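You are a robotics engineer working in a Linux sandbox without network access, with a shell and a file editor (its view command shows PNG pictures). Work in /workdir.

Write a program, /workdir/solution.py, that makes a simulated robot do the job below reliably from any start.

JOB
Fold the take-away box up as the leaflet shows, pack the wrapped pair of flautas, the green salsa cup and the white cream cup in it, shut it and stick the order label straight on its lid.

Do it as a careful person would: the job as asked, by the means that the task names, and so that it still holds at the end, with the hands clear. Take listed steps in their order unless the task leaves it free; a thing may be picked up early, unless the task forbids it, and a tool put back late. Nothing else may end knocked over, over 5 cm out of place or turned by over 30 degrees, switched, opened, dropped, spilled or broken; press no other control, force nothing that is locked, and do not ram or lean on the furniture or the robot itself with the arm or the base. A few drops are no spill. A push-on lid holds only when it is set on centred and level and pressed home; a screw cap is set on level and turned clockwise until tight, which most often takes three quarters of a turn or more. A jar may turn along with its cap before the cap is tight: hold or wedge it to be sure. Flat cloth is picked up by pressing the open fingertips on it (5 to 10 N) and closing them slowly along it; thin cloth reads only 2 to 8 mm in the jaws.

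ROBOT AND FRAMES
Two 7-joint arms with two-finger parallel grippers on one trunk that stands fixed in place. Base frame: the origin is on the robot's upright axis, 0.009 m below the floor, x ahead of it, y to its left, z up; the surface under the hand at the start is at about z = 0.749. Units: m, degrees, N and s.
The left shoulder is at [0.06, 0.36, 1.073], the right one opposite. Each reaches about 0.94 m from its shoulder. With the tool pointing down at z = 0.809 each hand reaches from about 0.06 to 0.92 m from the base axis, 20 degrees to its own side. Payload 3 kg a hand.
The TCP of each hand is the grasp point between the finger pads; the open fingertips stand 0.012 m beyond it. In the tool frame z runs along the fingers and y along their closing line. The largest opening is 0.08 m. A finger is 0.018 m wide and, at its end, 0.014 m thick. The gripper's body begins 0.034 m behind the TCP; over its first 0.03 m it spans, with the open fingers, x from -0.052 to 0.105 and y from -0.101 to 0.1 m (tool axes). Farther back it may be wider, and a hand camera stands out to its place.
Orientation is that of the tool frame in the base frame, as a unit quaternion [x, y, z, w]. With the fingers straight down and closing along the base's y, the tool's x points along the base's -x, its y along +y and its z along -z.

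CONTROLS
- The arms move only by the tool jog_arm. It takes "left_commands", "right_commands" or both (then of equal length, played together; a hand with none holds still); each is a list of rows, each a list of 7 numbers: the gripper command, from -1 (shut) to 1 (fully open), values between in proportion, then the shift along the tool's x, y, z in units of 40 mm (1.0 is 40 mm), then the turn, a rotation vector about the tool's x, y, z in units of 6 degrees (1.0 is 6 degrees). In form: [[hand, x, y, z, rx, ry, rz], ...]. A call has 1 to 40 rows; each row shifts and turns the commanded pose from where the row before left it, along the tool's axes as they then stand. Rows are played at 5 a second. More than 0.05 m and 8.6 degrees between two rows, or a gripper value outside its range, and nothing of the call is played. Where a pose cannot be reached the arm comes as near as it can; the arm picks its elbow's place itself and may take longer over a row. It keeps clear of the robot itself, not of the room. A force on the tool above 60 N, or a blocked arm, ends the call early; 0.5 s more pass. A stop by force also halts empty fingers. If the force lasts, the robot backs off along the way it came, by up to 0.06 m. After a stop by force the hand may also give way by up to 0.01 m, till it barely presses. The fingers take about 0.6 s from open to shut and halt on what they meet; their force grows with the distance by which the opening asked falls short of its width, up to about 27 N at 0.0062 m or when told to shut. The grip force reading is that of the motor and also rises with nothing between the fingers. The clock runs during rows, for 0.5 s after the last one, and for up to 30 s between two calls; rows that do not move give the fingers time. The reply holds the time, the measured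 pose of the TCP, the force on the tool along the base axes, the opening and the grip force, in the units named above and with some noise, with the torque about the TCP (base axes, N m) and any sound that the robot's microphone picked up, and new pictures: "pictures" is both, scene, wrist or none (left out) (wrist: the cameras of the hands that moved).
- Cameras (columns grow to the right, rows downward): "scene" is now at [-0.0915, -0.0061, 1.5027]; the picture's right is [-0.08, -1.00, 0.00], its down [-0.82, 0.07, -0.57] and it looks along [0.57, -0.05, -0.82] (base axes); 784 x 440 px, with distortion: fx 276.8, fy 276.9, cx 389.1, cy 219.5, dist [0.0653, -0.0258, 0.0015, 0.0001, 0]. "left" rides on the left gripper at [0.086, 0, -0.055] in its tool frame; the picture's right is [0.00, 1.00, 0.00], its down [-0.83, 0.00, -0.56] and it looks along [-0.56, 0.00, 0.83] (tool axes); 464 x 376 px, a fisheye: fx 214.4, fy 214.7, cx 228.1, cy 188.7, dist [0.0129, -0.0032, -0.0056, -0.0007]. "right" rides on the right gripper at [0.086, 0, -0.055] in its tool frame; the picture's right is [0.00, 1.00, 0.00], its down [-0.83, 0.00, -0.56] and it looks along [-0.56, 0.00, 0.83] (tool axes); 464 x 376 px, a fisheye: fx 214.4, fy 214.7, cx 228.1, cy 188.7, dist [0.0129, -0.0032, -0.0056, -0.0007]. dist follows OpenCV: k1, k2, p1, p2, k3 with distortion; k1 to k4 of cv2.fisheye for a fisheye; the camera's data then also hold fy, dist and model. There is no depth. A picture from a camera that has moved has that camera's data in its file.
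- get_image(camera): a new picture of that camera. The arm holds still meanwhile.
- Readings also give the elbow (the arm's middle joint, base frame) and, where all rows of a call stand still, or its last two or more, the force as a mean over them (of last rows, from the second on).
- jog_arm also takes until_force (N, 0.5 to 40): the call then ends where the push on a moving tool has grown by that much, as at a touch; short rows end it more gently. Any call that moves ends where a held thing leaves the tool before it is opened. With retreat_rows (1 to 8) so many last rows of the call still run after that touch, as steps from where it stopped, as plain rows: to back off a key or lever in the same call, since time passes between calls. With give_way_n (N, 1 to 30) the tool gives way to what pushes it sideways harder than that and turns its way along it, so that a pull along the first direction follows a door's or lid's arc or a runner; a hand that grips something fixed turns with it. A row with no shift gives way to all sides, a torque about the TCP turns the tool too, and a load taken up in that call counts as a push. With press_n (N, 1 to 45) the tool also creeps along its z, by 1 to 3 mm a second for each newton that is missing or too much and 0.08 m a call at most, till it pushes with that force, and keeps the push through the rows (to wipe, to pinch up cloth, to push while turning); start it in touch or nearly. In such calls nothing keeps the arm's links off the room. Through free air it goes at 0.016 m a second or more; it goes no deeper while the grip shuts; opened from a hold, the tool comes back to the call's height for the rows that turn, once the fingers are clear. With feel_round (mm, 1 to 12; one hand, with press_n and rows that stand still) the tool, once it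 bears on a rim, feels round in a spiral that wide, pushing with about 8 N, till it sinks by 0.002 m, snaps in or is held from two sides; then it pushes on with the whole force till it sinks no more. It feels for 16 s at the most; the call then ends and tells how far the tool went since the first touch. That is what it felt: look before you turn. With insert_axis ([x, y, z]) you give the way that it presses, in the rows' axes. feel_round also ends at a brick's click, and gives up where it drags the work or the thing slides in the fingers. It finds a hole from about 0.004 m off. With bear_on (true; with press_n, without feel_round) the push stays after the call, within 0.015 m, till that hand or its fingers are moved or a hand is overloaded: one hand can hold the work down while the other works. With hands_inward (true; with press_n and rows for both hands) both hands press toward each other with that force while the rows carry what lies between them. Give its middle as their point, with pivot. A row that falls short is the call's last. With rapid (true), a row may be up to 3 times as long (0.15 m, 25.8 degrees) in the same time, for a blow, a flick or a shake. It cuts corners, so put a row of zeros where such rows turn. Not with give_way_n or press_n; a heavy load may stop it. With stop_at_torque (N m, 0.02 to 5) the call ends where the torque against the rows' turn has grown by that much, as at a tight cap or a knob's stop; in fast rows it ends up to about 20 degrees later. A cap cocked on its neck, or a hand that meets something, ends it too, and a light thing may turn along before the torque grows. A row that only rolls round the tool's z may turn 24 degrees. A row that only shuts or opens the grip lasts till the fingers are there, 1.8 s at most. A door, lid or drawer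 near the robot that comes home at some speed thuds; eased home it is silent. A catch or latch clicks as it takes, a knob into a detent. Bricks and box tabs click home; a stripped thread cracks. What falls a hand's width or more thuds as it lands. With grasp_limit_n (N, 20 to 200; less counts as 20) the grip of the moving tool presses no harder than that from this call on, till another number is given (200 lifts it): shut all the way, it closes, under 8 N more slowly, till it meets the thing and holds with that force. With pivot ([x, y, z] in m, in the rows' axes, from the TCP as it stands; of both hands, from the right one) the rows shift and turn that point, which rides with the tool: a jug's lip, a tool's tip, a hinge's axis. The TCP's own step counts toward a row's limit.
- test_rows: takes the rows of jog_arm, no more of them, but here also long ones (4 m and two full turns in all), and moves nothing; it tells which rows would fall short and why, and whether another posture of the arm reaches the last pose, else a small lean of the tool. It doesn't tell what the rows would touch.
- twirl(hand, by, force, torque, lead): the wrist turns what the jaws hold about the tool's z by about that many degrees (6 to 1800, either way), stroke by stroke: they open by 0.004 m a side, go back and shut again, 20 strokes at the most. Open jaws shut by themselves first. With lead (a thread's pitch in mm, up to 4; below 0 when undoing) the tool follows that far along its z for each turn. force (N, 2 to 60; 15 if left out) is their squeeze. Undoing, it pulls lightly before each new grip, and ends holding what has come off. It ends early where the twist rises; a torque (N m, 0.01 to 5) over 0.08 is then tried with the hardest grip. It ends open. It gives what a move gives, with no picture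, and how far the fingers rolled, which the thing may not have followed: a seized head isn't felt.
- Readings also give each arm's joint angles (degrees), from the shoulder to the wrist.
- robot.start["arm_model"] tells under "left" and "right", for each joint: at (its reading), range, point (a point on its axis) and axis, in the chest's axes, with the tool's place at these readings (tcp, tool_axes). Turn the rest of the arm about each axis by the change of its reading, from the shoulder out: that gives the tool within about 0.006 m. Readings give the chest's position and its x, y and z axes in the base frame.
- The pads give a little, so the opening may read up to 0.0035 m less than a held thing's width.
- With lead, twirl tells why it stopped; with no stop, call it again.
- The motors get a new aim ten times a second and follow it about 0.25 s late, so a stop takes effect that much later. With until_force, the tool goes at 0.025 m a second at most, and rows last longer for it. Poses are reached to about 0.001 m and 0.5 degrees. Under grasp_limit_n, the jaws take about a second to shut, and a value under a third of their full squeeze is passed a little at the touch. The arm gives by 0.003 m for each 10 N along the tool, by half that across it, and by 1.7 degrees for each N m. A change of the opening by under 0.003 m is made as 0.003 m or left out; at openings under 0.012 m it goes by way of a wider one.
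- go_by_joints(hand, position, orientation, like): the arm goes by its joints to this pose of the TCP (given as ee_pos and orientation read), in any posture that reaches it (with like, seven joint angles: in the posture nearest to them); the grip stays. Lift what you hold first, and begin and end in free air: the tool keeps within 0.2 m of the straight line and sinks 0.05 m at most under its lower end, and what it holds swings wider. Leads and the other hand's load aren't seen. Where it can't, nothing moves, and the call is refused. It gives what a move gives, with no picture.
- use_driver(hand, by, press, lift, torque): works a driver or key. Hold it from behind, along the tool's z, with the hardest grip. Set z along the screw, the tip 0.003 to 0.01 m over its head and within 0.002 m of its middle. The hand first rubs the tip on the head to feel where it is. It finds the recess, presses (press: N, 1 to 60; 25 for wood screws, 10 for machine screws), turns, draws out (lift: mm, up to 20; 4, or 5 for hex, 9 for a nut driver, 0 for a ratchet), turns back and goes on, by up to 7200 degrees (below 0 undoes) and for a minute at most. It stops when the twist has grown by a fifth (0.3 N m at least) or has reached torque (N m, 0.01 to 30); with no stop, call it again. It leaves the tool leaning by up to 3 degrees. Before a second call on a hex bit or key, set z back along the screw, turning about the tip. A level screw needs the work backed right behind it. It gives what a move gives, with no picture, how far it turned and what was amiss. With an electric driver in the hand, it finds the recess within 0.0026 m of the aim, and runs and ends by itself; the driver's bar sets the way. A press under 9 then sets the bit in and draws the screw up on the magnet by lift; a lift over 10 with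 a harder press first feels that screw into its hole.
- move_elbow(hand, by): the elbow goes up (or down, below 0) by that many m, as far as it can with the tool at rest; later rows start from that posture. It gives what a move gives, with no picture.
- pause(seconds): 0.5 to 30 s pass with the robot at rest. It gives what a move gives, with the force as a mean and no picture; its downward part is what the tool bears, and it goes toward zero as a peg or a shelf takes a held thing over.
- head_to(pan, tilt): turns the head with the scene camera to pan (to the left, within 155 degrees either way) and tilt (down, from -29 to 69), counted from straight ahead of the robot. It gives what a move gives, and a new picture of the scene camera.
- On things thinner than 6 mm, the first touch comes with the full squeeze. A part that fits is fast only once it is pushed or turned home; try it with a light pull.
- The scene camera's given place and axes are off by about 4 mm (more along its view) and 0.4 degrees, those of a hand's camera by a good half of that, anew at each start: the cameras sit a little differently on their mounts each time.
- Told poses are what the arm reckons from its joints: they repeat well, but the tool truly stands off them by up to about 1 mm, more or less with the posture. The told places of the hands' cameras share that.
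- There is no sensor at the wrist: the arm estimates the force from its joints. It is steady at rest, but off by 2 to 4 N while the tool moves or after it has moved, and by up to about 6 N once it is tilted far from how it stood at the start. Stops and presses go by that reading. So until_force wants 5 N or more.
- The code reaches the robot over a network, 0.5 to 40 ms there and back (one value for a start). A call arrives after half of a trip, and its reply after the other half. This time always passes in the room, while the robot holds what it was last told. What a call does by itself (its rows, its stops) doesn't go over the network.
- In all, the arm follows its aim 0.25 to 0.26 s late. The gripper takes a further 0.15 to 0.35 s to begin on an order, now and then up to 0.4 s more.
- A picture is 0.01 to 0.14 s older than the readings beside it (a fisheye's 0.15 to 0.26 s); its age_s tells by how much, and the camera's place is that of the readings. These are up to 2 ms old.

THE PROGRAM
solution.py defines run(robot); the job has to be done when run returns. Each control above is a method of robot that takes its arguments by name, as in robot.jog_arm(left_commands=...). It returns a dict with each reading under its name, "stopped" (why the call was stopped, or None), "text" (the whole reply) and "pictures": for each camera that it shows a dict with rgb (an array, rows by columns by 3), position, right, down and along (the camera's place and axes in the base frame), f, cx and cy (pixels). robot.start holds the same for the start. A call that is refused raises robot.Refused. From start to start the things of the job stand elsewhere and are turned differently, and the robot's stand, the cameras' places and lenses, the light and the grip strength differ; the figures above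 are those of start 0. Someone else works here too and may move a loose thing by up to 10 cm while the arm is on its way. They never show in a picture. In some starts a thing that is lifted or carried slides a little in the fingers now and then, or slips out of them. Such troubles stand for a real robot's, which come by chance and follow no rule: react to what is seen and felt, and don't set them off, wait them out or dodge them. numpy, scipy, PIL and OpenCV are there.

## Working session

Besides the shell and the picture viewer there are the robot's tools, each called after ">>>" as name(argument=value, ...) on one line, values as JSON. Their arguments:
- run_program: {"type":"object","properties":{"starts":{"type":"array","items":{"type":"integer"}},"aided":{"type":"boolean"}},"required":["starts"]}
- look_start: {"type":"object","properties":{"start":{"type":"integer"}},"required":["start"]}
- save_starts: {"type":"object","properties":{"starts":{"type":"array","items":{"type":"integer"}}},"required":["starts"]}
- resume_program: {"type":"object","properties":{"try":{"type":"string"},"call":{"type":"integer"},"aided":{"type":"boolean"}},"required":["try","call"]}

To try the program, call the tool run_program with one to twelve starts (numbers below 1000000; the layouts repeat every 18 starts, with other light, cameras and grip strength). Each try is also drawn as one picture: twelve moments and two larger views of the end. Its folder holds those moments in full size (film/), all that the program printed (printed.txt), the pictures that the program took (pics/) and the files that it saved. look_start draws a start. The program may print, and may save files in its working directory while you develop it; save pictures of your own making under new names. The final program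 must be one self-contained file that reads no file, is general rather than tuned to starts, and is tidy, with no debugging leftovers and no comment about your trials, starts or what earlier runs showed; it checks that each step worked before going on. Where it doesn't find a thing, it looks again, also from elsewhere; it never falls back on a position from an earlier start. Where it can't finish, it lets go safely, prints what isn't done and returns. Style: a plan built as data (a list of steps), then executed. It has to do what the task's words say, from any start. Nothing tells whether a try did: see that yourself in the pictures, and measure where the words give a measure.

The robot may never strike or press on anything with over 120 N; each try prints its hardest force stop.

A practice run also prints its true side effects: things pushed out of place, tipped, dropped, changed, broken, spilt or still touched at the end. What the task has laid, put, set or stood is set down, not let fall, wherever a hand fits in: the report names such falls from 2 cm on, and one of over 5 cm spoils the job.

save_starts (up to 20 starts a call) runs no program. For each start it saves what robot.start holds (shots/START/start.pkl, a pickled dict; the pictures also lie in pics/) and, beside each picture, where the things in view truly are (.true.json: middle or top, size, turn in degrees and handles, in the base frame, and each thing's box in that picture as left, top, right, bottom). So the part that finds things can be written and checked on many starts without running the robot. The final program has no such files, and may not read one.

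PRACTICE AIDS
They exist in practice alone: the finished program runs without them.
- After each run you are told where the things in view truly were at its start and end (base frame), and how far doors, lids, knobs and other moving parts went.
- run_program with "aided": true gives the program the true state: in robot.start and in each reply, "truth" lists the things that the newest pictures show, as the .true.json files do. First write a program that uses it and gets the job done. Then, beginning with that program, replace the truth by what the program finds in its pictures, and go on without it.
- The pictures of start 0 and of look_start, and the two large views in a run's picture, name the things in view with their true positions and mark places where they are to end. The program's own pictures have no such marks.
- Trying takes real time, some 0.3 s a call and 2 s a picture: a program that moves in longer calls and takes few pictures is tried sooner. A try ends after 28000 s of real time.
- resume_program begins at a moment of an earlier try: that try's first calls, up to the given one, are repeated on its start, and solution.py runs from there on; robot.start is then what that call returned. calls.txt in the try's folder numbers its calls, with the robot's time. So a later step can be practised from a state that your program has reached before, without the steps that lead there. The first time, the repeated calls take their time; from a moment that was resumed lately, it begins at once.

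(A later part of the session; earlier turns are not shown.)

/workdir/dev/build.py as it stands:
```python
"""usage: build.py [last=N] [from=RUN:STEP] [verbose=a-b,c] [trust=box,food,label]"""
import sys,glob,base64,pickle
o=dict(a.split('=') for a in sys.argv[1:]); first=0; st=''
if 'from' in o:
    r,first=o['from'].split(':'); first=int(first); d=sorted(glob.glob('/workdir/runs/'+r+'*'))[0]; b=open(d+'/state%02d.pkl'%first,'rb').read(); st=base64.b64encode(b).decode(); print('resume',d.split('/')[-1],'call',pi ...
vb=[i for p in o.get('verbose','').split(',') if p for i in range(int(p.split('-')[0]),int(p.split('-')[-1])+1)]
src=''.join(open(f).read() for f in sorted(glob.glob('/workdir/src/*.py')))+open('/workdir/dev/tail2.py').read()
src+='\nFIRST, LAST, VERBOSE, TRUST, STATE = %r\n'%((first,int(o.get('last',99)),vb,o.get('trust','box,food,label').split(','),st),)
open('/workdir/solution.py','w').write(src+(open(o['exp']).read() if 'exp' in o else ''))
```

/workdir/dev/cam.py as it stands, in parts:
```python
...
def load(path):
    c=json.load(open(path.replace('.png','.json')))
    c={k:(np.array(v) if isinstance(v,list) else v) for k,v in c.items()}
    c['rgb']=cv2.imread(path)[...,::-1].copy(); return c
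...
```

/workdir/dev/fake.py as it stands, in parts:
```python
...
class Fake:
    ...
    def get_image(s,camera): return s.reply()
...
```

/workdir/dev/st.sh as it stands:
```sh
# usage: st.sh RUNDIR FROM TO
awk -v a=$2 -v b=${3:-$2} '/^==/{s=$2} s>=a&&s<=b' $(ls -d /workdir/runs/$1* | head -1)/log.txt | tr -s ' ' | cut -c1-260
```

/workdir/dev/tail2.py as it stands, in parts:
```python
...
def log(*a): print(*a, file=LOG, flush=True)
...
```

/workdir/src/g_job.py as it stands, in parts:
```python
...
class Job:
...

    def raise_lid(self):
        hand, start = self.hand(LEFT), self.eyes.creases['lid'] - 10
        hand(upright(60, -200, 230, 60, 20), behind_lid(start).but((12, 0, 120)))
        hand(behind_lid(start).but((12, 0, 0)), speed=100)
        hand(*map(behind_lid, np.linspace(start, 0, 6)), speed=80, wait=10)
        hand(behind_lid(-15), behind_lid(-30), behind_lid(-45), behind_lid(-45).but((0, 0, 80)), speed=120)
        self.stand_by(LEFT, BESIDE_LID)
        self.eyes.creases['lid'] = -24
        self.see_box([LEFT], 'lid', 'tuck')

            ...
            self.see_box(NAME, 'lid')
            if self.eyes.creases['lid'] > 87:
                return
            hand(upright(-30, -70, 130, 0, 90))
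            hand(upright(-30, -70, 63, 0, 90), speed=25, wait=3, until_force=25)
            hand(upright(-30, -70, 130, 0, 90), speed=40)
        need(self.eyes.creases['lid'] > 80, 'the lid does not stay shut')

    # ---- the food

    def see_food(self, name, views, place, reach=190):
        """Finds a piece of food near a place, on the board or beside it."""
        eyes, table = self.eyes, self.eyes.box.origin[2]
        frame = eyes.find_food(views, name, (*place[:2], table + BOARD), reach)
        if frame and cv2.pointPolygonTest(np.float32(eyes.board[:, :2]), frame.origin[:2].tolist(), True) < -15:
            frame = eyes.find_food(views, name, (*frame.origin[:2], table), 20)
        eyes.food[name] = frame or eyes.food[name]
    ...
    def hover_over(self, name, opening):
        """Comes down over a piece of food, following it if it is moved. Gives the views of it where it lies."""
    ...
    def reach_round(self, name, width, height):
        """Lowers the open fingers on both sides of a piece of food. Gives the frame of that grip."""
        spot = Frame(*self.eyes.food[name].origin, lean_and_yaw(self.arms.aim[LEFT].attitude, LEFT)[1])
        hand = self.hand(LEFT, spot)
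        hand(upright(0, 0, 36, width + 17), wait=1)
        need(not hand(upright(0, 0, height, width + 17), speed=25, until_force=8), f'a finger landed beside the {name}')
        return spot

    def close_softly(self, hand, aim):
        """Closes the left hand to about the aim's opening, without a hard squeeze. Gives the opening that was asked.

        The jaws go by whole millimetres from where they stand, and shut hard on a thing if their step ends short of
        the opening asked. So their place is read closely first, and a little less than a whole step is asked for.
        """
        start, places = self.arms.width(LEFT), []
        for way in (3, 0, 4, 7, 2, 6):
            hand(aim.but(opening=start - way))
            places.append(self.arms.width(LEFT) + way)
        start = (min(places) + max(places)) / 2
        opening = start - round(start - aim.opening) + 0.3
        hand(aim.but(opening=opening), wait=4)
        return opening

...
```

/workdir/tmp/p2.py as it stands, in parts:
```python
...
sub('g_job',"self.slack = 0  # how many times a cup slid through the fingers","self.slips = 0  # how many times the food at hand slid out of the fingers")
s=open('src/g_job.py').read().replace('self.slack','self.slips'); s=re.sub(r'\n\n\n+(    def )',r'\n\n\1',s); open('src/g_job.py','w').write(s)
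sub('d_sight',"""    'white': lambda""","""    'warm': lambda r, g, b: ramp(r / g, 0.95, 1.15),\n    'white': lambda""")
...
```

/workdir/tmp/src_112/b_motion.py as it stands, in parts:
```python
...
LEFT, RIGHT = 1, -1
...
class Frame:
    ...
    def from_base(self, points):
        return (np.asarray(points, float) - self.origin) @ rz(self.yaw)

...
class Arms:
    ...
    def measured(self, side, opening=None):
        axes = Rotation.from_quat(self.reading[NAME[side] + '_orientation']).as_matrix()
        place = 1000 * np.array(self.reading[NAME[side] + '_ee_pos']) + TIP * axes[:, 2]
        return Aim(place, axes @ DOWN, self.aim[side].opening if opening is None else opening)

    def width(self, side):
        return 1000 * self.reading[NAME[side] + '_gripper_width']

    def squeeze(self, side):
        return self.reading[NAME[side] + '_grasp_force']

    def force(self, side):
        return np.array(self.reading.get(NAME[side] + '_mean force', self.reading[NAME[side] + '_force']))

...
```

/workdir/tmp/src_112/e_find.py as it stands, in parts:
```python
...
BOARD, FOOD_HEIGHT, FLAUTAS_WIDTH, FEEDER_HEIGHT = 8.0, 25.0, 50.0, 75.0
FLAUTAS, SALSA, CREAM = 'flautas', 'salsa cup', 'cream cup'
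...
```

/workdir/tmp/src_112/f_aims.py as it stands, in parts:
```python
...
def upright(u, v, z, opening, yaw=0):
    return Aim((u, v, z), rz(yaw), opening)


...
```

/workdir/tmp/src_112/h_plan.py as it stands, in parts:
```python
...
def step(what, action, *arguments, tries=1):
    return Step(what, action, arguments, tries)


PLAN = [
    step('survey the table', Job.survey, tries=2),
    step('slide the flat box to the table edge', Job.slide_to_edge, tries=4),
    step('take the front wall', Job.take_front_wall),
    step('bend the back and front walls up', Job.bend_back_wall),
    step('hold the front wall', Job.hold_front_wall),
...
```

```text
truly, at the end (base frame, m): order label middle [0.453, 0.082, 0.808], turned -91.0 degrees; take-away box right wall top middle [0.45, 0.021, 0.809], turned to 88.7 degrees (shut 90.0, open 0.0); take-away box lid middle [0.451, 0.116, 0.806], turned to 91.5 degrees (shut 90.0, open 0.0); take-away box left wall top middle [0.45, 0.211, 0.809], turned to 88.4 degrees (shut 90.0, open 0.0); take-away box back wall middle [0.511, 0.116, 0.777], turned to 90.7 degrees (shut 90.0, open 0.0); take-away box right outer wall middle [0.45, 0.018, 0.777], turned to 89.6 degrees (shut 90.0, open 0.0); take-away box right lid wing middle [0.451, 0.029, 0.783], turned to 89.1 degrees (shut 90.0, open 0.0); take-away box right inner wall middle [0.45, 0.025, 0.778], turned to 90.7 degrees (shut 90.0, open 0.0); take-away box left inner wall middle [0.45, 0.208, 0.778], turned to 90.9 degrees (shut 90.0, open 0.0); take-away box left outer wall middle [0.45, 0.215, 0.777], turned to 89.6 degrees (shut 90.0, open 0.0); take-away box tuck flap middle [0.391, 0.116, 0.776], turned to 88.1 degrees (shut 90.0, open 0.0); take-away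 box front wall middle [0.388, 0.116, 0.777], turned to 89.4 degrees (shut 90.0, open 0.0); pink prep board middle [0.505, 0.377, 0.748], turned -82.0 degrees; label feeder middle [0.511, -0.372, 0.782], turned -89.0 degrees; box leaflet middle [0.891, -0.002, 0.877], turned -90.0 degrees
truly, parts that move: take-away box right back ear turns from 90 (shut) to 0 (open) degrees: 0 at the start, 0 to 130.8 on the way, 89.5 at the end; take-away box right outer wall turns from 90 (shut) to 0 (open) degrees: 0 at the start, 0 to 90.8 on the way, 89.6 at the end; take-away box right wall top turns from 90 (shut) to 0 (open) degrees: 0 at the start, 0 to 99.5 on the way, 88.7 at the end; take-away box right inner wall turns from 90 (shut) to 0 (open) degrees: 0 at the start, 0 to 110.1 on the way, 90.7 at the end; take-away box right lid wing turns from 90 (shut) to 0 (open) degrees: 0 at the start, -0.5 to 145.3 on the way, 89.1 at the end; take-away box back wall turns from 90 (shut) to 0 (open) degrees: -0 at the start, -0 to 134.5 on the way, 90.7 at the end; take-away box lid turns from 90 (shut) to 0 (open) degrees: -0 at the start, -100.1 to 91.5 on the way, 91.5 at the end; take-away box right front ear turns from 90 (shut) to 0 (open) degrees: -0 at the start, -0 to 141.6 on the way, 89.5 at the end

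start 41: the program ran to its end; ended at 656 s after 441 calls; force stops 0; side effects: none; picture: runs/118_start41/film.png
truly, at the start (base frame, m): take-away box middle [0.393, -0.104, 0.746], turned -121.0 degrees; wrapped pair of flautas middle [0.416, 0.273, 0.766], turned 8.0 degrees; take-away box inside top [0.396, -0.106, 0.748], turned -121.0 degrees; green salsa cup middle [0.389, 0.175, 0.766], turned 8.0 degrees; white cream cup middle [0.469, 0.186, 0.766], turned 8.0 degrees; order label middle [0.417, -0.53, 0.82], turned -77.0 degrees; take-away box left inner wall middle [0.495, 0.067, 0.746], turned to 0.0 degrees (shut 90.0, open 0.0); take-away box left wall top middle [0.477, 0.037, 0.746], turned to 0.0 degrees (shut 90.0, open 0.0); pink prep board middle [0.423, 0.22, 0.749], turned 8.0 degrees; take-away box tuck flap middle [0.626, -0.244, 0.746], turned to -0.0 degrees (shut 90.0, open 0.0); take-away box lid middle [0.551, -0.199, 0.746], turned to -0.0 degrees (shut 90.0, open 0.0); striped tortilla cloth middle [0.602, 0.394, 0.763], its own corners [[0.71, 0.364, 0.749], [0.654, 0.441, 0.752], [0.556, 0.364, 0.752], [0.64, 0.392, 0.767]], 19% lying open; take-away box right lid wing middle [0.495, -0.294, 0.746], turned to 0.0 degrees (shut 90.0, open 0.0); take-away box left outer wall middle [0.46, 0.007, 0.746], turned to 0.0 degrees (shut 90.0, open 0.0); take-away box left back ear middle [0.534, -0.046, 0.746], turned to 0.0 degrees (shut 90.0, open 0.0); take-away box back wall middle [0.473, -0.152, 0.746], turned to -0.0 degrees (shut 90.0, open 0.0)
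truly, at the end (base frame, m): order label middle [0.449, -0.055, 0.809], turned -92.0 degrees; take-away box right wall top middle [0.448, -0.117, 0.809], turned to 87.3 degrees (shut 90.0, open 0.0); take-away box lid middle [0.451, -0.022, 0.807], turned to 91.5 degrees (shut 90.0, open 0.0); take-away box left wall top middle [0.453, 0.073, 0.81], turned to 81.1 degrees (shut 90.0, open 0.0); take-away box back wall middle [0.512, -0.024, 0.778], turned to 90.7 degrees (shut 90.0, open 0.0); take-away box right outer wall middle [0.448, -0.12, 0.778], turned to 89.6 degrees (shut 90.0, open 0.0); take-away box right lid wing middle [0.449, -0.109, 0.784], turned to 89.1 degrees (shut 90.0, open 0.0); take-away box right inner wall middle [0.448, -0.113, 0.779], turned to 92.0 degrees (shut 90.0, open 0.0); take-away box left inner wall middle [0.453, 0.07, 0.779], turned to 98.1 degrees (shut 90.0, open 0.0); take-away box left outer wall middle [0.453, 0.077, 0.778], turned to 89.6 degrees (shut 90.0, open 0.0); take-away box tuck flap middle [0.392, -0.02, 0.777], turned to 88.1 degrees (shut 90.0, open 0.0); take-away box front wall middle [0.389, -0.02, 0.778], turned to 89.4 degrees (shut 90.0, open 0.0); pink prep board middle [0.424, 0.221, 0.749], turned 8.0 degrees; label feeder middle [0.443, -0.524, 0.782], turned -77.0 degrees; box leaflet middle [0.874, -0.152, 0.877], turned -81.0 degrees; striped tortilla cloth middle [0.602, 0.394, 0.763], its own corners [[0.71, 0.364, 0.749], [0.654, 0.441, 0.752], [0.556, 0.364, 0.752], [0.64, 0.392, 0.767]], 19% lying open
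truly, parts that move: take-away box left inner wall turns from 90 (shut) to 0 (open) degrees: 0 at the start, 0 to 107 on the way, 98.1 at the end; take-away box left wall top turns from 90 (shut) to 0 (open) degrees: 0 at the start, 0 to 99.2 on the way, 81.1 at the end; take-away box tuck flap turns from 90 (shut) to 0 (open) degrees: -0 at the start, -0 to 124.6 on the way, 88.1 at the end; take-away box lid turns from 90 (shut) to 0 (open) degrees: -0 at the start, -99.7 to 91.5 on the way, 91.5 at the end; take-away box right lid wing turns from 90 (shut) to 0 (open) degrees: 0 at the start, -0.1 to 145.5 on the way, 89.1 at the end; take-away box left outer wall turns from 90 (shut) to 0 (open) degrees: 0 at the start, -0.4 to 90.4 on the way, 89.6 at the end; take-away box left back ear turns from 90 (shut) to 0 (open) degrees: 0 at the start, -0.1 to 136 on the way, 89.6 at the end; take-away box back wall turns from 90 (shut) to 0 (open) degrees: -0 at the start, -0 to 135.1 on the way, 90.7 at the end
```

```bash
cd /workdir && sh dev/st.sh 118_start24 27 | head -40; echo; sh dev/st.sh 118_start36 25 | head -40; echo;  sh dev/st.sh 118_start60 25 | head -50
```

```text
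== 27 pack the salsa cup @261
 t416 L[410 355 921] w80.0 
 by joints left [-8 -21 10 164 6 37 -4] None
 look 28 left box[-0 1 1] y-0 t0 BW=90 L=-58 RIW=96 RLW=82 RWT=84 flaut[34 -1 16] y-0 t0
 salsa cup [353 355 0] err [ 2.2 -0.1 0. ]
 cream cup [419 324 0] err [-1.8 0.9 0. ]
 t420 L[0 0 110] w80.0 
 look 29 left box[-0 1 1] y-0 t0 BW=90 L=-58 RIW=96 RLW=82 RWT=84 flaut[34 -1 16] y-0 t0
 salsa cup [351 357 0] err [0.2 1.9 0. ]
 t423 L[0 0 40] w80.0 
 look 30 left box[-0 1 1] y-0 t0 BW=90 L=-58 RIW=96 RLW=82 RWT=84 flaut[34 -1 16] y-0 t0
 salsa cup [349 359 0] err [-1.8 3.9 0. ]
 cup D 57.3 58.0 2
 t425 L[0 0 36] w73.9 
 t427 L[0 0 8] w73.9 
 t429 L[0 0 -10] d[0 -0 11] w73.9 stopped in row 6 (left hand): TOUCH 
 t430 L[0 0 1] w71.1 
 t431 L[0 0 1] w73.9 
 t432 L[0 0 1] w69.9 
 t434 L[0 0 1] w67.0 
 t435 L[0 0 1] w71.9 
 t436 L[0 0 1] w67.9 
 t438 L[0 0 1] w53.9 
 t438 L[0 0 9] w53.9 
 t440 L[0 0 105] w53.9 
 look 31 left box[-0 1 1] y-0 t0 BW=90 L=-58 RIW=96 RLW=82 RWT=84 flaut[34 -1 16] y-0 t0
 salsa cup None 
 t445 L[-24 -30 100] d[-1 -0 2] w53.9 
 look 32 right box[-0 1 1] y-0 t0 BW=90 L=-58 LWT=84 RIW=96 RLW=82 RWT=84 flaut[34 -1 16] y-0 t0 salsa[-22 -31 112] y-84 t0
 box [436 -20 1] moved 1 err [-0.2 -0.7 -0.2] 
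 t447 L[-24 -30 40] w53.9 
 t449 L[-24 -34 12] w53.9 
 t451 L[-24 -34 12] w64.1 
 t452 L[-24 -34 40] w64.1 
 t455 L[-24 26 40] w38.6 g43 heard: crack 
 t457 L[-24 -4 22] w34.8 g46 
 t458 L[-24 10 50] w34.8 g46 
 t460 L[-24 10 110] w34.8 g47 
 t461 L[0 0 130] w79.5 
 look 33 left box[-0 1 1] y-0 t0 BW=90 L=-58 LIW=95 LLW=82 LWT=84 RIW=96 RLW=82 RWT=84 flaut[35 -1 16] y-0 t0 salsa[-20 25 15] y-88 t4

== 25 pack the flautas @202
 t345 L[437 273 939] w80.0 
 look 18 left box[-0 -0 1] y1 t0 BW=90 LLW=82 RIW=100 RLW=82 RWT=80
 flautas [483 282 -81] err [-3.2 -0.4 0. ]
 salsa cup [379 307 0] err [-0.2 -1.4 0. ]
 cream cup [392 226 0] err [-1.2 2.6 0. ]
 t349 L[0 0 110] w70.1 
 look 19 left box[-0 -0 1] y1 t0 BW=90 LLW=82 LWT=80 RIW=100 RLW=82 RWT=80
 flautas [486 284 -80] err [-0.2 1.6 1. ]
 t352 L[0 0 40] w70.1 
 look 20 left box[-0 -0 1] y1 t0 BW=89 RIW=100 RLW=82 RWT=80
 flautas [486 282 -80] err [-0.2 -0.4 1. ]
 t354 L[0 0 36] w67.0 
 t356 L[0 0 8] w67.0 
 t357 L[0 0 8] w64.0 
 t358 L[0 0 8] w67.0 
 t359 L[0 0 8] w63.0 
 t361 L[0 0 8] w60.0 
 t362 L[0 0 8] w65.0 
 t363 L[0 0 8] w61.0 
 t365 L[0 0 8] w47.4 
 t366 L[0 0 20] w47.4 
 t367 L[0 0 100] w47.4 
 t370 L[-20 0 110] w47.4 
 look 21 right box[-0 -0 1] y1 t0 BW=90 LIW=99 LWT=80 RIW=100 RWT=80
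 box [416 -48 1] moved 2 err [ 0.9 -0.2 -0. ] 
 look 22 left box[-0 -0 1] y1 t0 BW=90 LIW=99 LWT=80 RIW=100 RWT=80
TROUBLE the flautas are not in the fingers
 look 23 left right box[-0 -0 1] y1 t0 BW=90 LIW=99 LWT=80 RIW=100 RWT=80
 t375 L[388 -48 908] w47.4 
 t378 L[496 282 939] w80.0 
 look 24 left box[-0 -0 1] y1 t0 BW=90 LLW=82 RIW=100 RLW=82 RWT=80
 flautas [487 283 -78] err [-1.2 -0.4 2. ]
 salsa cup [379 307 0] err [-0.2 -1.4 0. ]
 cream cup [393 225 0] err [-0.2 1.6 0. ]
 t382 L[0 0 110] w70.1 
 look 25 left box[-0 -0 1] y1 t0 BW=90 LLW=82 LWT=80 RIW=100 RLW=82 RWT=80
 flautas [488 285 -78] err [-0.2 1.6 2. ]
 t384 L[0 0 40] w70.1 
 look 26 left box[-0 -0 1] y1 t0 BW=89 RIW=100 RLW=82 RWT=80

== 25 pack the flautas @211
 t355 L[412 374 921] w80.1 
 look 18 left box[-1 1 1] y0 t0 BW=90 L=-58 RIW=100 RLW=82 RWT=79
 flautas [422 422 -25] err [-2.1 0.6 0. ]
 salsa cup [353 355 0] err [ 1.9 -0.4 0. ]
 cream cup [420 324 0] err [-1.1 0.6 0. ]
 t358 L[0 0 110] w70.0 
 look 19 left box[-1 1 1] y0 t0 BW=90 RIW=100 RLW=82 RWT=79
 flautas [423 423 -24] err [-1.1 1.6 1. ]
 t360 L[0 0 40] w70.0 
 look 20 left box[-1 1 1] y0 t0 BW=90 RIW=100 RLW=82 RWT=79
 flautas [427 422 -25] err [2.9 0.6 0. ]
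 t363 L[0 0 36] w66.8 
 t365 L[0 0 8] w66.8 
 t366 L[0 0 8] w64.0 
 t367 L[0 0 8] w66.8 
 t368 L[0 0 8] w63.0 
 t370 L[0 0 8] w59.8 
 t371 L[0 0 8] w65.1 
 t372 L[0 0 8] w60.9 
 t374 L[0 0 8] w48.6 g4 
 t375 L[0 0 20] w48.6 g4 
 t377 L[0 0 100] w47.9 
 t380 L[-20 0 110] w47.9 
 look 21 right box[-1 1 1] y0 t0 BW=90 LIW=99 LWT=80 RIW=100 RWT=79
 box [436 -19 1] moved 1 err [ 1.4 -0.5 0. ] 
 look 22 left box[-1 1 1] y0 t0 BW=90 LIW=99 LWT=80 RIW=100 RWT=79
TROUBLE the flautas are not in the fingers
 look 23 left right box[-1 1 1] y0 t0 BW=90 LIW=99 LWT=80 RIW=100 RWT=79
 t385 L[409 -20 891] w47.9 
 t389 L[437 422 921] w80.1 
 look 24 left box[-1 1 1] y0 t0 BW=90 L=-58 RIW=100 RLW=82 RWT=79
 flautas [424 423 -23] err [-1.1 0.6 1. ]
 salsa cup [353 357 0] err [1.9 1.6 0. ]
 cream cup [421 325 0] err [-0.1 1.6 0. ]
 t392 L[0 0 110] w70.0 
 look 25 left box[-1 1 1] y0 t0 BW=90 RIW=100 RLW=82 RWT=79
 flautas [424 424 -23] err [-1.1 1.6 1. ]
 t394 L[0 0 40] w70.0 
 look 26 left box[-1 1 1] y0 t0 BW=90 RIW=100 RLW=82 RWT=79
 flautas [427 423 -24] err [1.9 0.6 0. ]
 t397 L[0 0 36] w66.8 
 t398 L[0 0 8] w66.8 
 t400 L[0 0 8] w64.0 
 t401 L[0 0 8] w66.8 
 t402 L[0 0 8] w63.0 
 t403 L[0 0 8] w59.8 
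 t404 L[0 0 8] w65.1 
 t405 L[0 0 8] w60.9 
 t407 L[0 0 8] w47.9 g7 
```

```bash
cd /workdir && python - <<'E'
s=open('src/g_job.py').read()
i=s.index('# ---- the food') if '# ---- the food' in s else None
import re
print([ (m.start(), m.group()) for m in re.finditer(r'# ----.*',s)])
i=s.index('    def close_softly')
i=s.rindex('# ----',0,i)
j=s.index('    def raise_lid')
print(s[i:j])
E
```

```text
[(2, '# ---------------------------------------------------------------- the work'), (5794, '# ---- the flat blank'), (13423, '# ---- the sides'), (19894, '# ---- the lid'), (24844, '# ---- the food'), (34003, '# ---- the label')]
```

```bash
cd /workdir && python - <<'E'
s=open('src/g_job.py').read()
print(s[24844:34003])
E
grep -n "def find_held_flautas" -A22 src/e_find.py
```

```text
# ---- the food

    def see_food(self, name, views, place, reach=190):
        """Finds a piece of food near a place, on the board or beside it."""
        eyes, table = self.eyes, self.eyes.box.origin[2]
        frame = eyes.find_food(views, name, (*place[:2], table + BOARD), reach)
        if frame and cv2.pointPolygonTest(np.float32(eyes.board[:, :2]), frame.origin[:2].tolist(), True) < -15:
            frame = eyes.find_food(views, name, (*frame.origin[:2], table), 20)
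        eyes.food[name] = frame or eyes.food[name]
        return frame

    def see_packed(self, name, u, v, reach):
        """Looks for a piece of food near that place in the box. Gives its place there."""
        eyes = self.eyes
        for aim in (upright(-10, 0, 115, 80, 90), upright(0, 0, 130, 80))[::1 if name == FLAUTAS else -1]:
            self.hand(LEFT)(aim, speed=150)
            frame = eyes.find_food(eyes.look('left'), name, eyes.box.to_base((u, v, CARD)), reach)
            if frame:
                return eyes.box.from_base(frame.origin)
        return None

    def grip_yaw(self, name):
        food = self.eyes.food
        if name == FLAUTAS:
            return wrap(food[name].yaw + 60, 180) - 60
        others = np.array([frame.origin for other, frame in food.items() if other != name] + [self.eyes.box.origin])

        def room(yaw):
            fingers = Frame(*food[name].origin, yaw).to_base([(0, -50, 0), (0, 50, 0)])
            return min(np.linalg.norm(fingers[:, None] - others, axis=2).min(), 65) - abs(yaw + 30) / 20

        return max(range(-120, 61, 10), key=room)

    def hover_over(self, name, opening):
        """Comes down over a piece of food, following it if it is moved. Gives the views of it where it lies."""
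        def all_food(views, place):
            return {other: self.see_food(other, views, place) for other in eyes.food}[name]

        eyes, heights, views = self.eyes, [110, 40], []
        places = [eyes.food[name].origin, eyes.box.to_base((0, 200, 0)), *round_about(eyes.board.mean(0))]
        self.search(LEFT, places, 190, all_food, name)
        for _ in range(8):
            old = eyes.food[name]
            self.hand(LEFT, Frame(*old.origin, self.grip_yaw(name)))(upright(0, 0, heights[0], opening), speed=140)
            views += eyes.look('left')
            new = self.see_food(name, views[-1:], old.origin, 130)
            need(new, f'the {name} is no longer to be seen')
            moved = np.linalg.norm(new.origin - old.origin) + abs(wrap(new.yaw - old.yaw, 180)) / 2
            views = views if moved < 5 else views[-1:]
            heights = heights[1:] if moved < (20 if heights[0] > 50 else 5) else heights
            if not heights:
                return views
        raise Trouble(f'the {name} does not lie still')

    def reach_round(self, name, width, height):
        """Lowers the open fingers on both sides of a piece of food. Gives the frame of that grip."""
        spot = Frame(*self.eyes.food[name].origin, lean_and_yaw(self.arms.aim[LEFT].attitude, LEFT)[1])
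        hand = self.hand(LEFT, spot)
        hand(upright(0, 0, 36, width + 17), wait=1)
        need(not hand(upright(0, 0, height, width + 17), speed=25, until_force=8), f'a finger landed beside the {name}')
        return spot

    def close_softly(self, hand, aim):
        """Closes the left hand to about the aim's opening, without a hard squeeze. Gives the opening that was asked.

        The jaws go by whole millimetres from where they stand, and shut hard on a thing if their step ends short of
        the opening asked. So their place is read closely first, and a little less than a whole step is asked for.
        """
        start, places = self.arms.width(LEFT), []
        for way in (3, 0, 4, 7, 2, 6):
            hand(aim.but(opening=start - way))
            places.append(self.arms.width(LEFT) + way)
        start = (min(places) + max(places)) / 2
        opening = start - round(start - aim.opening) + 0.3
        hand(aim.but(opening=opening), wait=4)
        return opening

    def pick_flautas(self):
        self.hover_over(FLAUTAS, 70)
        spot = self.reach_round(FLAUTAS, FLAUTAS_WIDTH, 8)
        hand = self.hand(LEFT, spot)
        grip = self.close_softly(hand, upright(0, 0, 8, FLAUTAS_WIDTH - 2.5 - min(self.slips, 2) / 2))
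        self.load = Load(FLAUTAS_WIDTH, grip, spot)
        hand(upright(0, 0, 20, grip), speed=30)
        hand(upright(0, 0, 100, grip), speed=100)

    def pick_cup(self, name):
        """The thin cup is not squeezed: the fingers close round its narrow foot, and it hangs by its rim."""
        width = self.eyes.measure_cup(self.hover_over(name, 80), self.eyes.food[name])
        spot = self.reach_round(name, width, 8)
        hand = self.hand(LEFT, spot)
        hand(upright(0, 0, -10, width + 17), speed=10, until_force=6)
        spot.origin[2] = self.arms.measured(LEFT).place[2]
        grip = self.close_softly(hand, upright(0, 0, 1, width - 2.9 - min(self.slips, 2)))
        self.load = Load(width, grip, spot)
        hand(upright(0, 0, 9, grip), speed=20)
        hand(upright(0, 0, 105, grip), speed=100)
        if self.eyes.find_food(self.eyes.look('left'), name, spot.origin, 15):
            hand(upright(0, 0, 36, grip), speed=100)
            hand(upright(0, 0, 36, 80), wait=3)
            self.load, self.slips = None, self.slips + 1
            raise Trouble(f'the {name} did not come along')

    def pack_flautas(self):
        """Lays the flautas midway between the side walls, since the lid's wings have to pass their ends."""
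        def held(u, v, z):
            return Aim((u, v, z), rz(90) @ rx(-8), grip)

        if not self.load:
            self.pick_flautas()
        eyes, hand, (width, grip, _) = self.eyes, self.hand(LEFT), self.load
        hand(held(-30, -170, 115), held(-20, 0, 110), speed=150)
        need(not self.box_moved(RIGHT), 'the box has been moved')
        slip = eyes.find_held_flautas(eyes.look('left'), Frame(*eyes.box.to_base((-20, 0, 115)), eyes.box.yaw))
        if slip is None:
            self.load, self.slips = None, self.slips + 1
            raise Trouble('the flautas are not in the fingers')
        hand(held(0, slip, 72), held(0, slip, 38), speed=60)
        hand(held(0, slip, 26), speed=20)
        self.load = None
        hand(held(0, slip, 26).but(opening=width + 8), wait=4)
        hand(held(-4, slip, 80).but(opening=width + 8), speed=80)
        need(self.see_packed(FLAUTAS, 0, 0, 50) is not None, 'the flautas are not in the box')
        del eyes.food[FLAUTAS]
        self.slips = 0

    def push_flautas(self):
        """A finger pushes the flautas to the back wall, while the right hand holds the box down."""
        left, right = self.hand(LEFT), self.hand(RIGHT)
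        self.stand_by(RIGHT, ASIDE)
        self.see_box([RIGHT])
        place = self.see_packed(FLAUTAS, 0, 0, 50)
        need(place is not None, 'the flautas are not in the box')
        v = -np.clip(place[1], -20, 30)
        right(on_side_wall(130).but((0, -70, 0)), on_side_wall(80))
        right(on_side_wall(56), speed=15, until_force=8)
        right(self.here(RIGHT).but((0, 0, -2)), wait=1)
        left(upright(-90, v, 90, 80, 90), speed=120)
        left(upright(-90, v, 30, 80, 90), speed=70)
        left(upright(-90, v, 20, 80, 90), upright(-46, v, 20, 80, 90), speed=30)
        left(upright(-56, v, 20, 80, 90), upright(-56, v, 100, 80, 90), speed=80)
        self.stand_by(RIGHT, on_side_wall(90), on_side_wall(130).but((0, -70, 0)), ASIDE)
        self.see_box([RIGHT])
        place = self.see_packed(FLAUTAS, 20, 0, 50)
        need(place is not None and place[0] > 24, 'the flautas leave no room for the cups')
        left(upright(-30, -200, 150, 80, 90))

    def pack_cup(self, name, v):
        """The hand leans a little as it sets the cup down, so that its palm clears the side wall."""
        if not self.load:
            self.pick_cup(name)
        hand, (width, grip, _) = self.hand(LEFT), self.load
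        down = Aim((-24, v + 4 * np.sign(v), 12.5), rx(9 * np.sign(v)), grip)
        hand(upright(-30, -200, 108, grip), upright(-24, v, 100, grip), speed=150)
        need(not self.box_moved(RIGHT), 'the box has been moved')
        hand(upright(-24, v, 40, grip), speed=60)
        hand(down, speed=20, until_force=8)
        down = self.here(LEFT)
        need(down.place[2] < 20, f'something is in the way of the {name}')
        self.load = None
        hand(down.but(opening=width + 7), wait=4)
        hand(down.but((0, 0, 28), opening=width + 7), speed=50)
        if name == SALSA:  # it is pushed on to the right, to make room for the other cup
            hand(upright(-24, -26, 40, 13), speed=60, wait=2)
            hand(upright(-24, -26, 22, 13), upright(-24, 61 - width, 22, 13), speed=35)
            hand(upright(-24, -10, 22, 13), upright(-24, -10, 50, 13), speed=60)
            v = 81 - width / 2
        hand(self.here(LEFT).but((0, 0, 60)), speed=100)
        need(self.see_packed(name, -24, -v, 24) is not None, f'the {name} is not in the box')
        del self.eyes.food[name]
        hand(upright(-30, -200, 150, 80))

    
137:    def find_held_flautas(self, views, grip):
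138-        """How far the flautas, held over the box, have slid toward the camera."""
139-        frame, score = scan(views, PATTERNS['flautas end'], grip.origin, (4, 28), (grip.yaw,), 1.0)
140-        return grip.from_base(frame.origin)[1] if score > 0.25 else None
141-
142-    def measure_cup(self, views, frame):
143-        """The diameter of a cup's lid."""
144-        fits = [Fit(views, lambda values: [disc(values[3])[::2] * 1.008 + values[:3]],
145-                    [*frame.to_base((0, 0, FOOD_HEIGHT - 1.5)), radius], [4, 4, 2, 4], reaches=(6, 4, 3))
146-                for radius in (31, 29, 27, 25)]
147-        return 2 * max(fits, key=lambda fit: fit.share - ramp(abs(fit.values[3] - 27.5), 4, 8)).values[3]
148-
149-    def find_label(self, views, middle, reach=160):
150-        """The frame of the label on its feeder, with x toward its far end."""
151-        frame, score = scan(views, PATTERNS['label'], middle, reach, range(-72, 73, 4), 4.0)
152-        if score < 0.35:
153-            return None
154-        return frame if views[0].camera == 'scene' else self.fit_label(views, frame)
155-
156-    def fit_label(self, views, frame):
157-        fit = Fit(views, lambda values: [Frame(*values[:2], frame.origin[2], values[2]).to_base(LABEL)],
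158-                  [*frame.origin[:2], frame.yaw], [8, 8, 5], reaches=(10, 5, 3))
159-        return Frame(*fit.values[:2], frame.origin[2], fit.values[2]) if fit.share > 0.4 else None
```

```bash
cd /workdir && sh dev/st.sh 118_start36 25 | grep -E "L\[0 0 8\] w4|TROUBLE|flautas \["; sh dev/st.sh 118_start24 27 | sed -n 41,60p; for d in runs/118_* runs/116_*; do echo -n "$(basename $d): "; sh dev/st.sh $(basename $d) 25 28 | grep -E "L\[0 0 (8|1|2|0|-0|3|-1)\] w[45][0-8]|cup D" | sed 's/t[0-9]* L\[[^]]*\]//' | tr '\n' ';'; echo; done
```

```text
 flautas [483 282 -81] err [-3.2 -0.4 0. ]
 flautas [486 284 -80] err [-0.2 1.6 1. ]
 flautas [486 282 -80] err [-0.2 -0.4 1. ]
 t365 L[0 0 8] w47.4 
TROUBLE the flautas are not in the fingers
 flautas [487 283 -78] err [-1.2 -0.4 2. ]
 flautas [488 285 -78] err [-0.2 1.6 2. ]
 flautas [487 282 -78] err [-1.2 -1.4 2. ]
 t397 L[0 0 8] w47.0 
TROUBLE the flautas are not in the fingers
 flautas [487 283 -78] err [-1.2 -0.4 2. ]
 flautas [487 284 -78] err [-1.2 0.6 2. ]
 flautas [487 282 -78] err [-1.2 -1.4 2. ]
 t429 L[0 0 8] w47.0 
TROUBLE the flautas are not in the fingers
 flautas [487 283 -78] err [-1.2 -0.4 2. ]
 flautas [487 285 -78] err [-1.2 1.6 2. ]
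 flautas [487 282 -78] err [-1.2 -1.4 2. ]
 t461 L[0 0 8] w47.0 
TROUBLE the flautas are not in the fingers
 salsa cup None 
 t465 L[-10 0 115] w79.5 
 look 34 left box[-0 1 1] y-0 t0 BW=90 L=-58 LIW=95 LWT=84 RIW=96 RWT=84 flaut[35 -1 16] y-0 t0 salsa[-20 25 15] y-88 t4
 salsa cup None 
TROUBLE the salsa cup is not in the box
 look 35 left right box[-0 1 1] y-0 t0 BW=90 L=-58 LIW=95 LWT=84 RIW=96 RWT=84 flaut[35 -1 16] y-0 t0 salsa[-20 25 15] y-88 t4
 t468 L[426 -20 896] w79.5 
 t471 L[410 359 921] w79.5 
 by joints left [-28 -24 32 163 20 38 -15] None
 by joints left [-10 -21 11 164 7 37 -5] None
 look 36 left box[-0 1 1] y-0 t0 BW=90 L=-58 RIW=96 RLW=82 RWT=84 flaut[35 -1 16] y-0 t0 salsa[-20 25 15] y-88 t4
 salsa cup None 
 cream cup [419 324 0] err [-1.8 0.9 0. ]
 t477 L[442 180 921] w79.5 
 by joints left [21 -8 4 151 1 37 25] None
 look 37 left box[-0 1 1] y-0 t0 BW=91 LIW=95 LLW=82 LWT=84 RIW=96 RLW=82 RWT=84 flaut[35 -1 16] y-0 t0 salsa[-20 25 15] y-88 t4
 salsa cup [415 13 0] err [-1. 8.2 0. ]
 salsa cup [416 6 0] err [0. 1.2 0. ]
 cream cup [421 321 0] err [ 0. -1.8 0. ]
 t481 L[0 0 110] w79.5 
118_start20:   w48.3 g4 ; cup D 55.9 57.0 2;  w53.0 ; cup D 56.4 57.0 2;  w53.6 ;
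118_start24:  cup D 57.3 58.0 2;  w53.9 ; cup D 55.8 58.0 2; cup D 56.7 58.0 2; cup D 56.0 58.0 2;
118_start26:   w47.7 g4 ; cup D 58.3 59.0 2;  w55.5 ; cup D 58.4 59.0 2;  w55.8 ;
118_start29:   w48.1 ; cup D 53.0 53.0 2;  w50.0 ; cup D 53.5 53.0 2;  w50.9 ;
118_start34:   w48.4 g3 ; cup D 56.8 57.0 2;  w54.1 ; cup D 57.2 57.0 2;  w54.1 ;
118_start36:   w47.4 ;  w47.0 ;  w47.0 ;  w47.0 ;
118_start37:   w48.0 g3 ; cup D 53.9 54.0 2;  w51.0 ; cup D 54.4 54.0 2;  w51.7 ;
118_start40:   w48.1 g3 ; cup D 52.0 52.0 2;  w48.9 ; cup D 52.1 52.0 2;  w48.9 ;
118_start41:   w47.8 g3 ; cup D 53.6 53.0 2;  w50.8 ; cup D 53.6 53.0 2;  w50.8 ;
118_start57:   w48.1 g5 ; cup D 50.0 50.0 2;  w47.0 ; cup D 50.5 50.0 2;  w48.1 ;
118_start60:   w48.6 g4 ;  w47.9 g7 ; cup D 57.6 58.0 2;  w54.9 ; cup D 57.7 58.0 2;  w54.9 ;
118_start63:   w48.6 g2 ; cup D 56.6 57.0 2;  w54.0 ; cup D 57.0 57.0 2;  w53.6 ;
116_start18:   w48.6 g6 ; cup D 58.8 58.0 2;  w55.6 ; cup D 59.2 58.0 2;  w55.9 ;
116_start19:   w48.8 g2 ; cup D 53.9 54.0 2;  w50.8 ; cup D 54.4 54.0 2;  w52.1 ;
116_start20: 
116_start21:   w47.4 ; cup D 49.8 50.0 2;  w47.0 ; cup D 50.6 50.0 2;  w47.6 ;
116_start22:   w48.4 g4 ; cup D 52.3 52.0 2; cup D 52.3 52.0 2;
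116_start23:   w48.4 g4 ; cup D 52.7 53.0 2; cup D 52.9 53.0 2;  w50.0 ;
116_start24: 
116_start25:  cup D 51.8 51.0 2; cup D 51.9 51.0 2;  w48.4 ;
116_start26: 
116_start27:   w48.4 g3 ; cup D 57.2 57.0 2;  w54.0 ; cup D 57.6 57.0 2;  w54.8 ;
116_start28:   w48.9 g2 ; cup D 51.2 52.0 2;  w48.1 ; cup D 51.4 52.0 2;  w48.1 ;
116_start31:   w47.5 g3 ; cup D 51.6 52.0 2;  w48.6 ; cup D 52.2 52.0 2;
```

```bash
cd /workdir && python - <<'E'
import pickle,glob
for d in sorted(glob.glob('runs/118_*')+glob.glob('runs/116_*')):
    for f in sorted(glob.glob(d+'/look*.pkl'))[:1]:
        L=pickle.load(open(f,'rb'))
        t=L['T'].get('wrapped pair of flautas'); c=L['T'].get('green salsa cup')
        print(d, t and (t['size'], t['foot_top_z']), c and c['size'])
E
ls runs/118_start36 runs/118_start36/pics | head -120 | tr '\n' ' '; sh dev/st.sh 118_start36 0 | grep gauge;  sh dev/st.sh 118_start36 1 | head -20
```

```text
runs/116_start18 ([0.132, 0.05, 0.026], [0.757, 0.783]) [0.058, 0.058, 0.025]
runs/116_start19 ([0.132, 0.05, 0.026], [0.749, 0.775]) [0.054, 0.054, 0.025]
runs/116_start20 ([0.132, 0.05, 0.026], [0.757, 0.783]) [0.057, 0.057, 0.024]
runs/116_start21 ([0.132, 0.05, 0.026], [0.745, 0.771]) [0.05, 0.05, 0.026]
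runs/116_start22 ([0.132, 0.05, 0.026], [0.753, 0.779]) [0.052, 0.052, 0.025]
runs/116_start23 ([0.132, 0.05, 0.026], [0.753, 0.779]) [0.053, 0.053, 0.026]
runs/116_start24 ([0.132, 0.05, 0.026], [0.74, 0.766]) [0.058, 0.058, 0.024]
runs/116_start25 ([0.132, 0.05, 0.026], [0.748, 0.774]) [0.051, 0.051, 0.026]
runs/116_start26 ([0.132, 0.05, 0.026], [0.757, 0.783]) [0.059, 0.059, 0.024]
runs/116_start27 ([0.132, 0.05, 0.026], [0.755, 0.781]) [0.057, 0.057, 0.024]
runs/116_start28 ([0.132, 0.05, 0.026], [0.746, 0.772]) [0.052, 0.052, 0.023]
runs/116_start31 ([0.132, 0.05, 0.026], [0.752, 0.778]) [0.052, 0.052, 0.024]
runs/118_start20 ([0.132, 0.05, 0.026], [0.757, 0.783]) [0.057, 0.057, 0.024]
runs/118_start24 ([0.132, 0.05, 0.026], [0.74, 0.766]) [0.058, 0.058, 0.024]
runs/118_start26 ([0.132, 0.05, 0.026], [0.757, 0.783]) [0.059, 0.059, 0.024]
runs/118_start29 ([0.132, 0.05, 0.026], [0.753, 0.779]) [0.053, 0.053, 0.026]
runs/118_start34 ([0.132, 0.05, 0.026], [0.744, 0.77]) [0.057, 0.057, 0.027]
runs/118_start36 ([0.132, 0.05, 0.026], [0.757, 0.783]) [0.058, 0.058, 0.025]
runs/118_start37 ([0.132, 0.05, 0.026], [0.749, 0.775]) [0.054, 0.054, 0.025]
runs/118_start40 ([0.132, 0.05, 0.026], [0.753, 0.779]) [0.052, 0.052, 0.025]
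runs/118_start41 ([0.132, 0.05, 0.026], [0.753, 0.779]) [0.053, 0.053, 0.026]
runs/118_start57 ([0.132, 0.05, 0.026], [0.745, 0.771]) [0.05, 0.05, 0.026]
runs/118_start60 ([0.132, 0.05, 0.026], [0.74, 0.766]) [0.058, 0.058, 0.024]
runs/118_start63 ([0.132, 0.05, 0.026], [0.755, 0.781]) [0.057, 0.057, 0.024]
runs/118_start36: calls.txt film film.png joints.txt log.txt look000.pkl look001.pkl look002.pkl look003.pkl look004.pkl look005.pkl look006.pkl look007.pkl look008.pkl look009.pkl look010.pkl look011.pkl look012.pkl look013.pkl look014.pkl look015.pkl look016.pkl look017.pkl look018.pkl look019.pkl look020.pkl look021.pkl look022.pkl look023.pkl look024.pkl look025.pkl look026.pkl look027.pkl look028.pkl look029.pkl look030.pkl look031.pkl look032.pkl look033.pkl look034.pkl look035.pkl look036.pkl look037.pkl look038.pkl look039.pkl look040.pkl look041.pkl pics printed.txt solution.py state00.pkl state01.pkl state02.pkl state03.pkl state04.pkl state05.pkl state06.pkl state07.pkl state08.pkl state09.pkl state10.pkl state11.pkl state12.pkl state13.pkl state14.pkl state15.pkl state16.pkl state17.pkl state18.pkl state19.pkl state20.pkl state21.pkl state22.pkl state23.pkl state24.pkl state25.pkl  runs/118_start36/pics: 000_left.json 000_left.png 000_right.json 000_right.png 000_scene.json 000_scene.png 003_left.json 003_left.png 004_right.json 004_right.png 008_left.json 008_left.png 009_right.json 009_right.png 012_left.json 012_left.png 013_right.json 013_right.png 017_left.json 017_left.png 018_right.json 018_right.png 021_left.json 021_left.png 022_right.json 022_right.png 032_left.json 032_left.png 033_right.json 033_right.png 063_right.json 063_right.png 078_right.json 078_right.png 093_right.json 093_right.png 131_left.json 131_left.png 145_left.json 145_left.png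 177_left.json  gauge [390.6 -82.3 749.1 9.8] err [ 3.6 -0.3 0.1 -0.2] [-1.4 -0.1 2.2 -0.1 -0. -0. ] [ 1.4 0.1 -2. -0. 0. 0. ]
 gauge [387. -82.1 748.4 9.8] err [ 0. -0.1 -0.6 -0.2] [ 2.1 -2. 1.3 0.1 -0.2 -0.1] [-0.5 0.7 -3.4 0.2 0.2 -0.1]
== 1 slide the flat box to the table edge @12
 t16 L[138 142 130] w0.0 R[138 -142 130] w0.0 
 look 3 left right box[-0 0 2] y0 t0
 box [387 -82 10] moved 1 err [ 0.5 0. -0.1] 
 t18 L[138 142 25] w0.0 R[138 -142 25] w0.0 
 look 4 left right box[-0 -0 2] y0 t0
 box [387 -81 10] moved 1 err [ 0.1 0.7 -0. ] 
 t20 L[138 142 7] w0.0 R[138 -142 7] w0.0 
 t22 L[138 142 -10] d[1 -0 10] w0.0 R[138 -142 -10] d[-0 -1 10] w0.0 stopped in row 6 (right hand): TOUCH 
 t23 L[138 141 -2] w0.0 R[137 -142 -1] w0.0 
 gauge [387.1 -82.1 748.6 9.8] err [ 0.1 -0.1 -0.4 -0.2] [ 2.5 -2.2 1.2 0.1 -0.3 -0. ] [-0.5 0.9 -3.5 0.2 0.2 -0.1]
 t25 L[134 132 0] w0.0 R[134 -132 1] w0.0 
 t29 L[463 23 749] w0.0 R[447 -240 749] w0.0 
 t31 L[136 137 130] w0.0 R[136 -137 130] w0.0 
 look 5 left right box[1 4 1] y-0 t0
 box [323 -98 -4] moved 3 err [ 0.6 -1. 0.4] 
```

```bash
cd /workdir && ls dev; ls tmp | head -50; cat > dev/x119.py <<'E'
def probe(job):
    A = job.arms
    job.hover_over(FLAUTAS, 70)
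    spot = job.reach_round(FLAUTAS, FLAUTAS_WIDTH, 8)
    hand = job.hand(LEFT, spot)
    def show(tag):
        job.robot.T = {}; job.robot.get_image(camera='left'); t = job.robot.T.get('wrapped pair of flautas')
        log('   ', tag, 'w %.2f g %.2f' % (A.width(LEFT), A.squeeze(LEFT)), t and (spot.from_base(1000 * np.array(t['centre'])), t['tilt'], t['size']), A.force(LEFT))
    hand(upright(0, 0, -10, 67), speed=10, until_force=6)
    log('   board at', A.measured(LEFT).place[2] - spot.origin[2])
    for z, w in ((8, 49.5), (8, 47.5), (4, 47.5), (8, 46.5), (8, 45.5), (8, 44.5)):
        hand(upright(0, 0, z, 67), wait=3)
        g = job.close_softly(hand, upright(0, 0, z, w)); show('closed %s %.1f' % (z, g))
        hand(upright(0, 0, z + 12, g), speed=30); show('lifted')
        hand(upright(0, 0, z, g), speed=30)
PLAN[25] = step('probe', probe)
E
python dev/build.py trust= from=118_start36:25 last=25 exp=dev/x119.py
```

```text
att.py
build.py
cam.py
clr.py
cols.py
devtail.py
dry.sh
dry2.sh
dryall.sh
ed.py
fake.py
fitnull.py
gik.py
jl.py
kin.py
last.sh
late.sh
lib0.py
lib1.py
lib2.py
mk.sh
mont.py
over.py
r1.py
r2.py
r3.py
r4.py
st.sh
sum.sh
tail2.py
vt.py
an113.py
bd.py
c1.py
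d
ds.py
ds2.py
e101.py
e102.py
e103.py
e104.py
e108.py
e109.py
e110.py
e113.py
e114.py
e115.py
e23.py
e24.py
e25.py
e26.py
e33.py
e34.py
e36.py
e37.py
e38.py
e41.py
e42.py
e43.py
e44.py
e46.py
e50.py
e51.py
e52.py
e53.py
e54.py
e55.py
e57.py
e58.py
e59.py
e61.py
e74.py
e75.py
e77.py
e78.py
e79.py
e80.py
e81.py
e82.py
e84.py
e86.py
resume 118_start36 call 202
```

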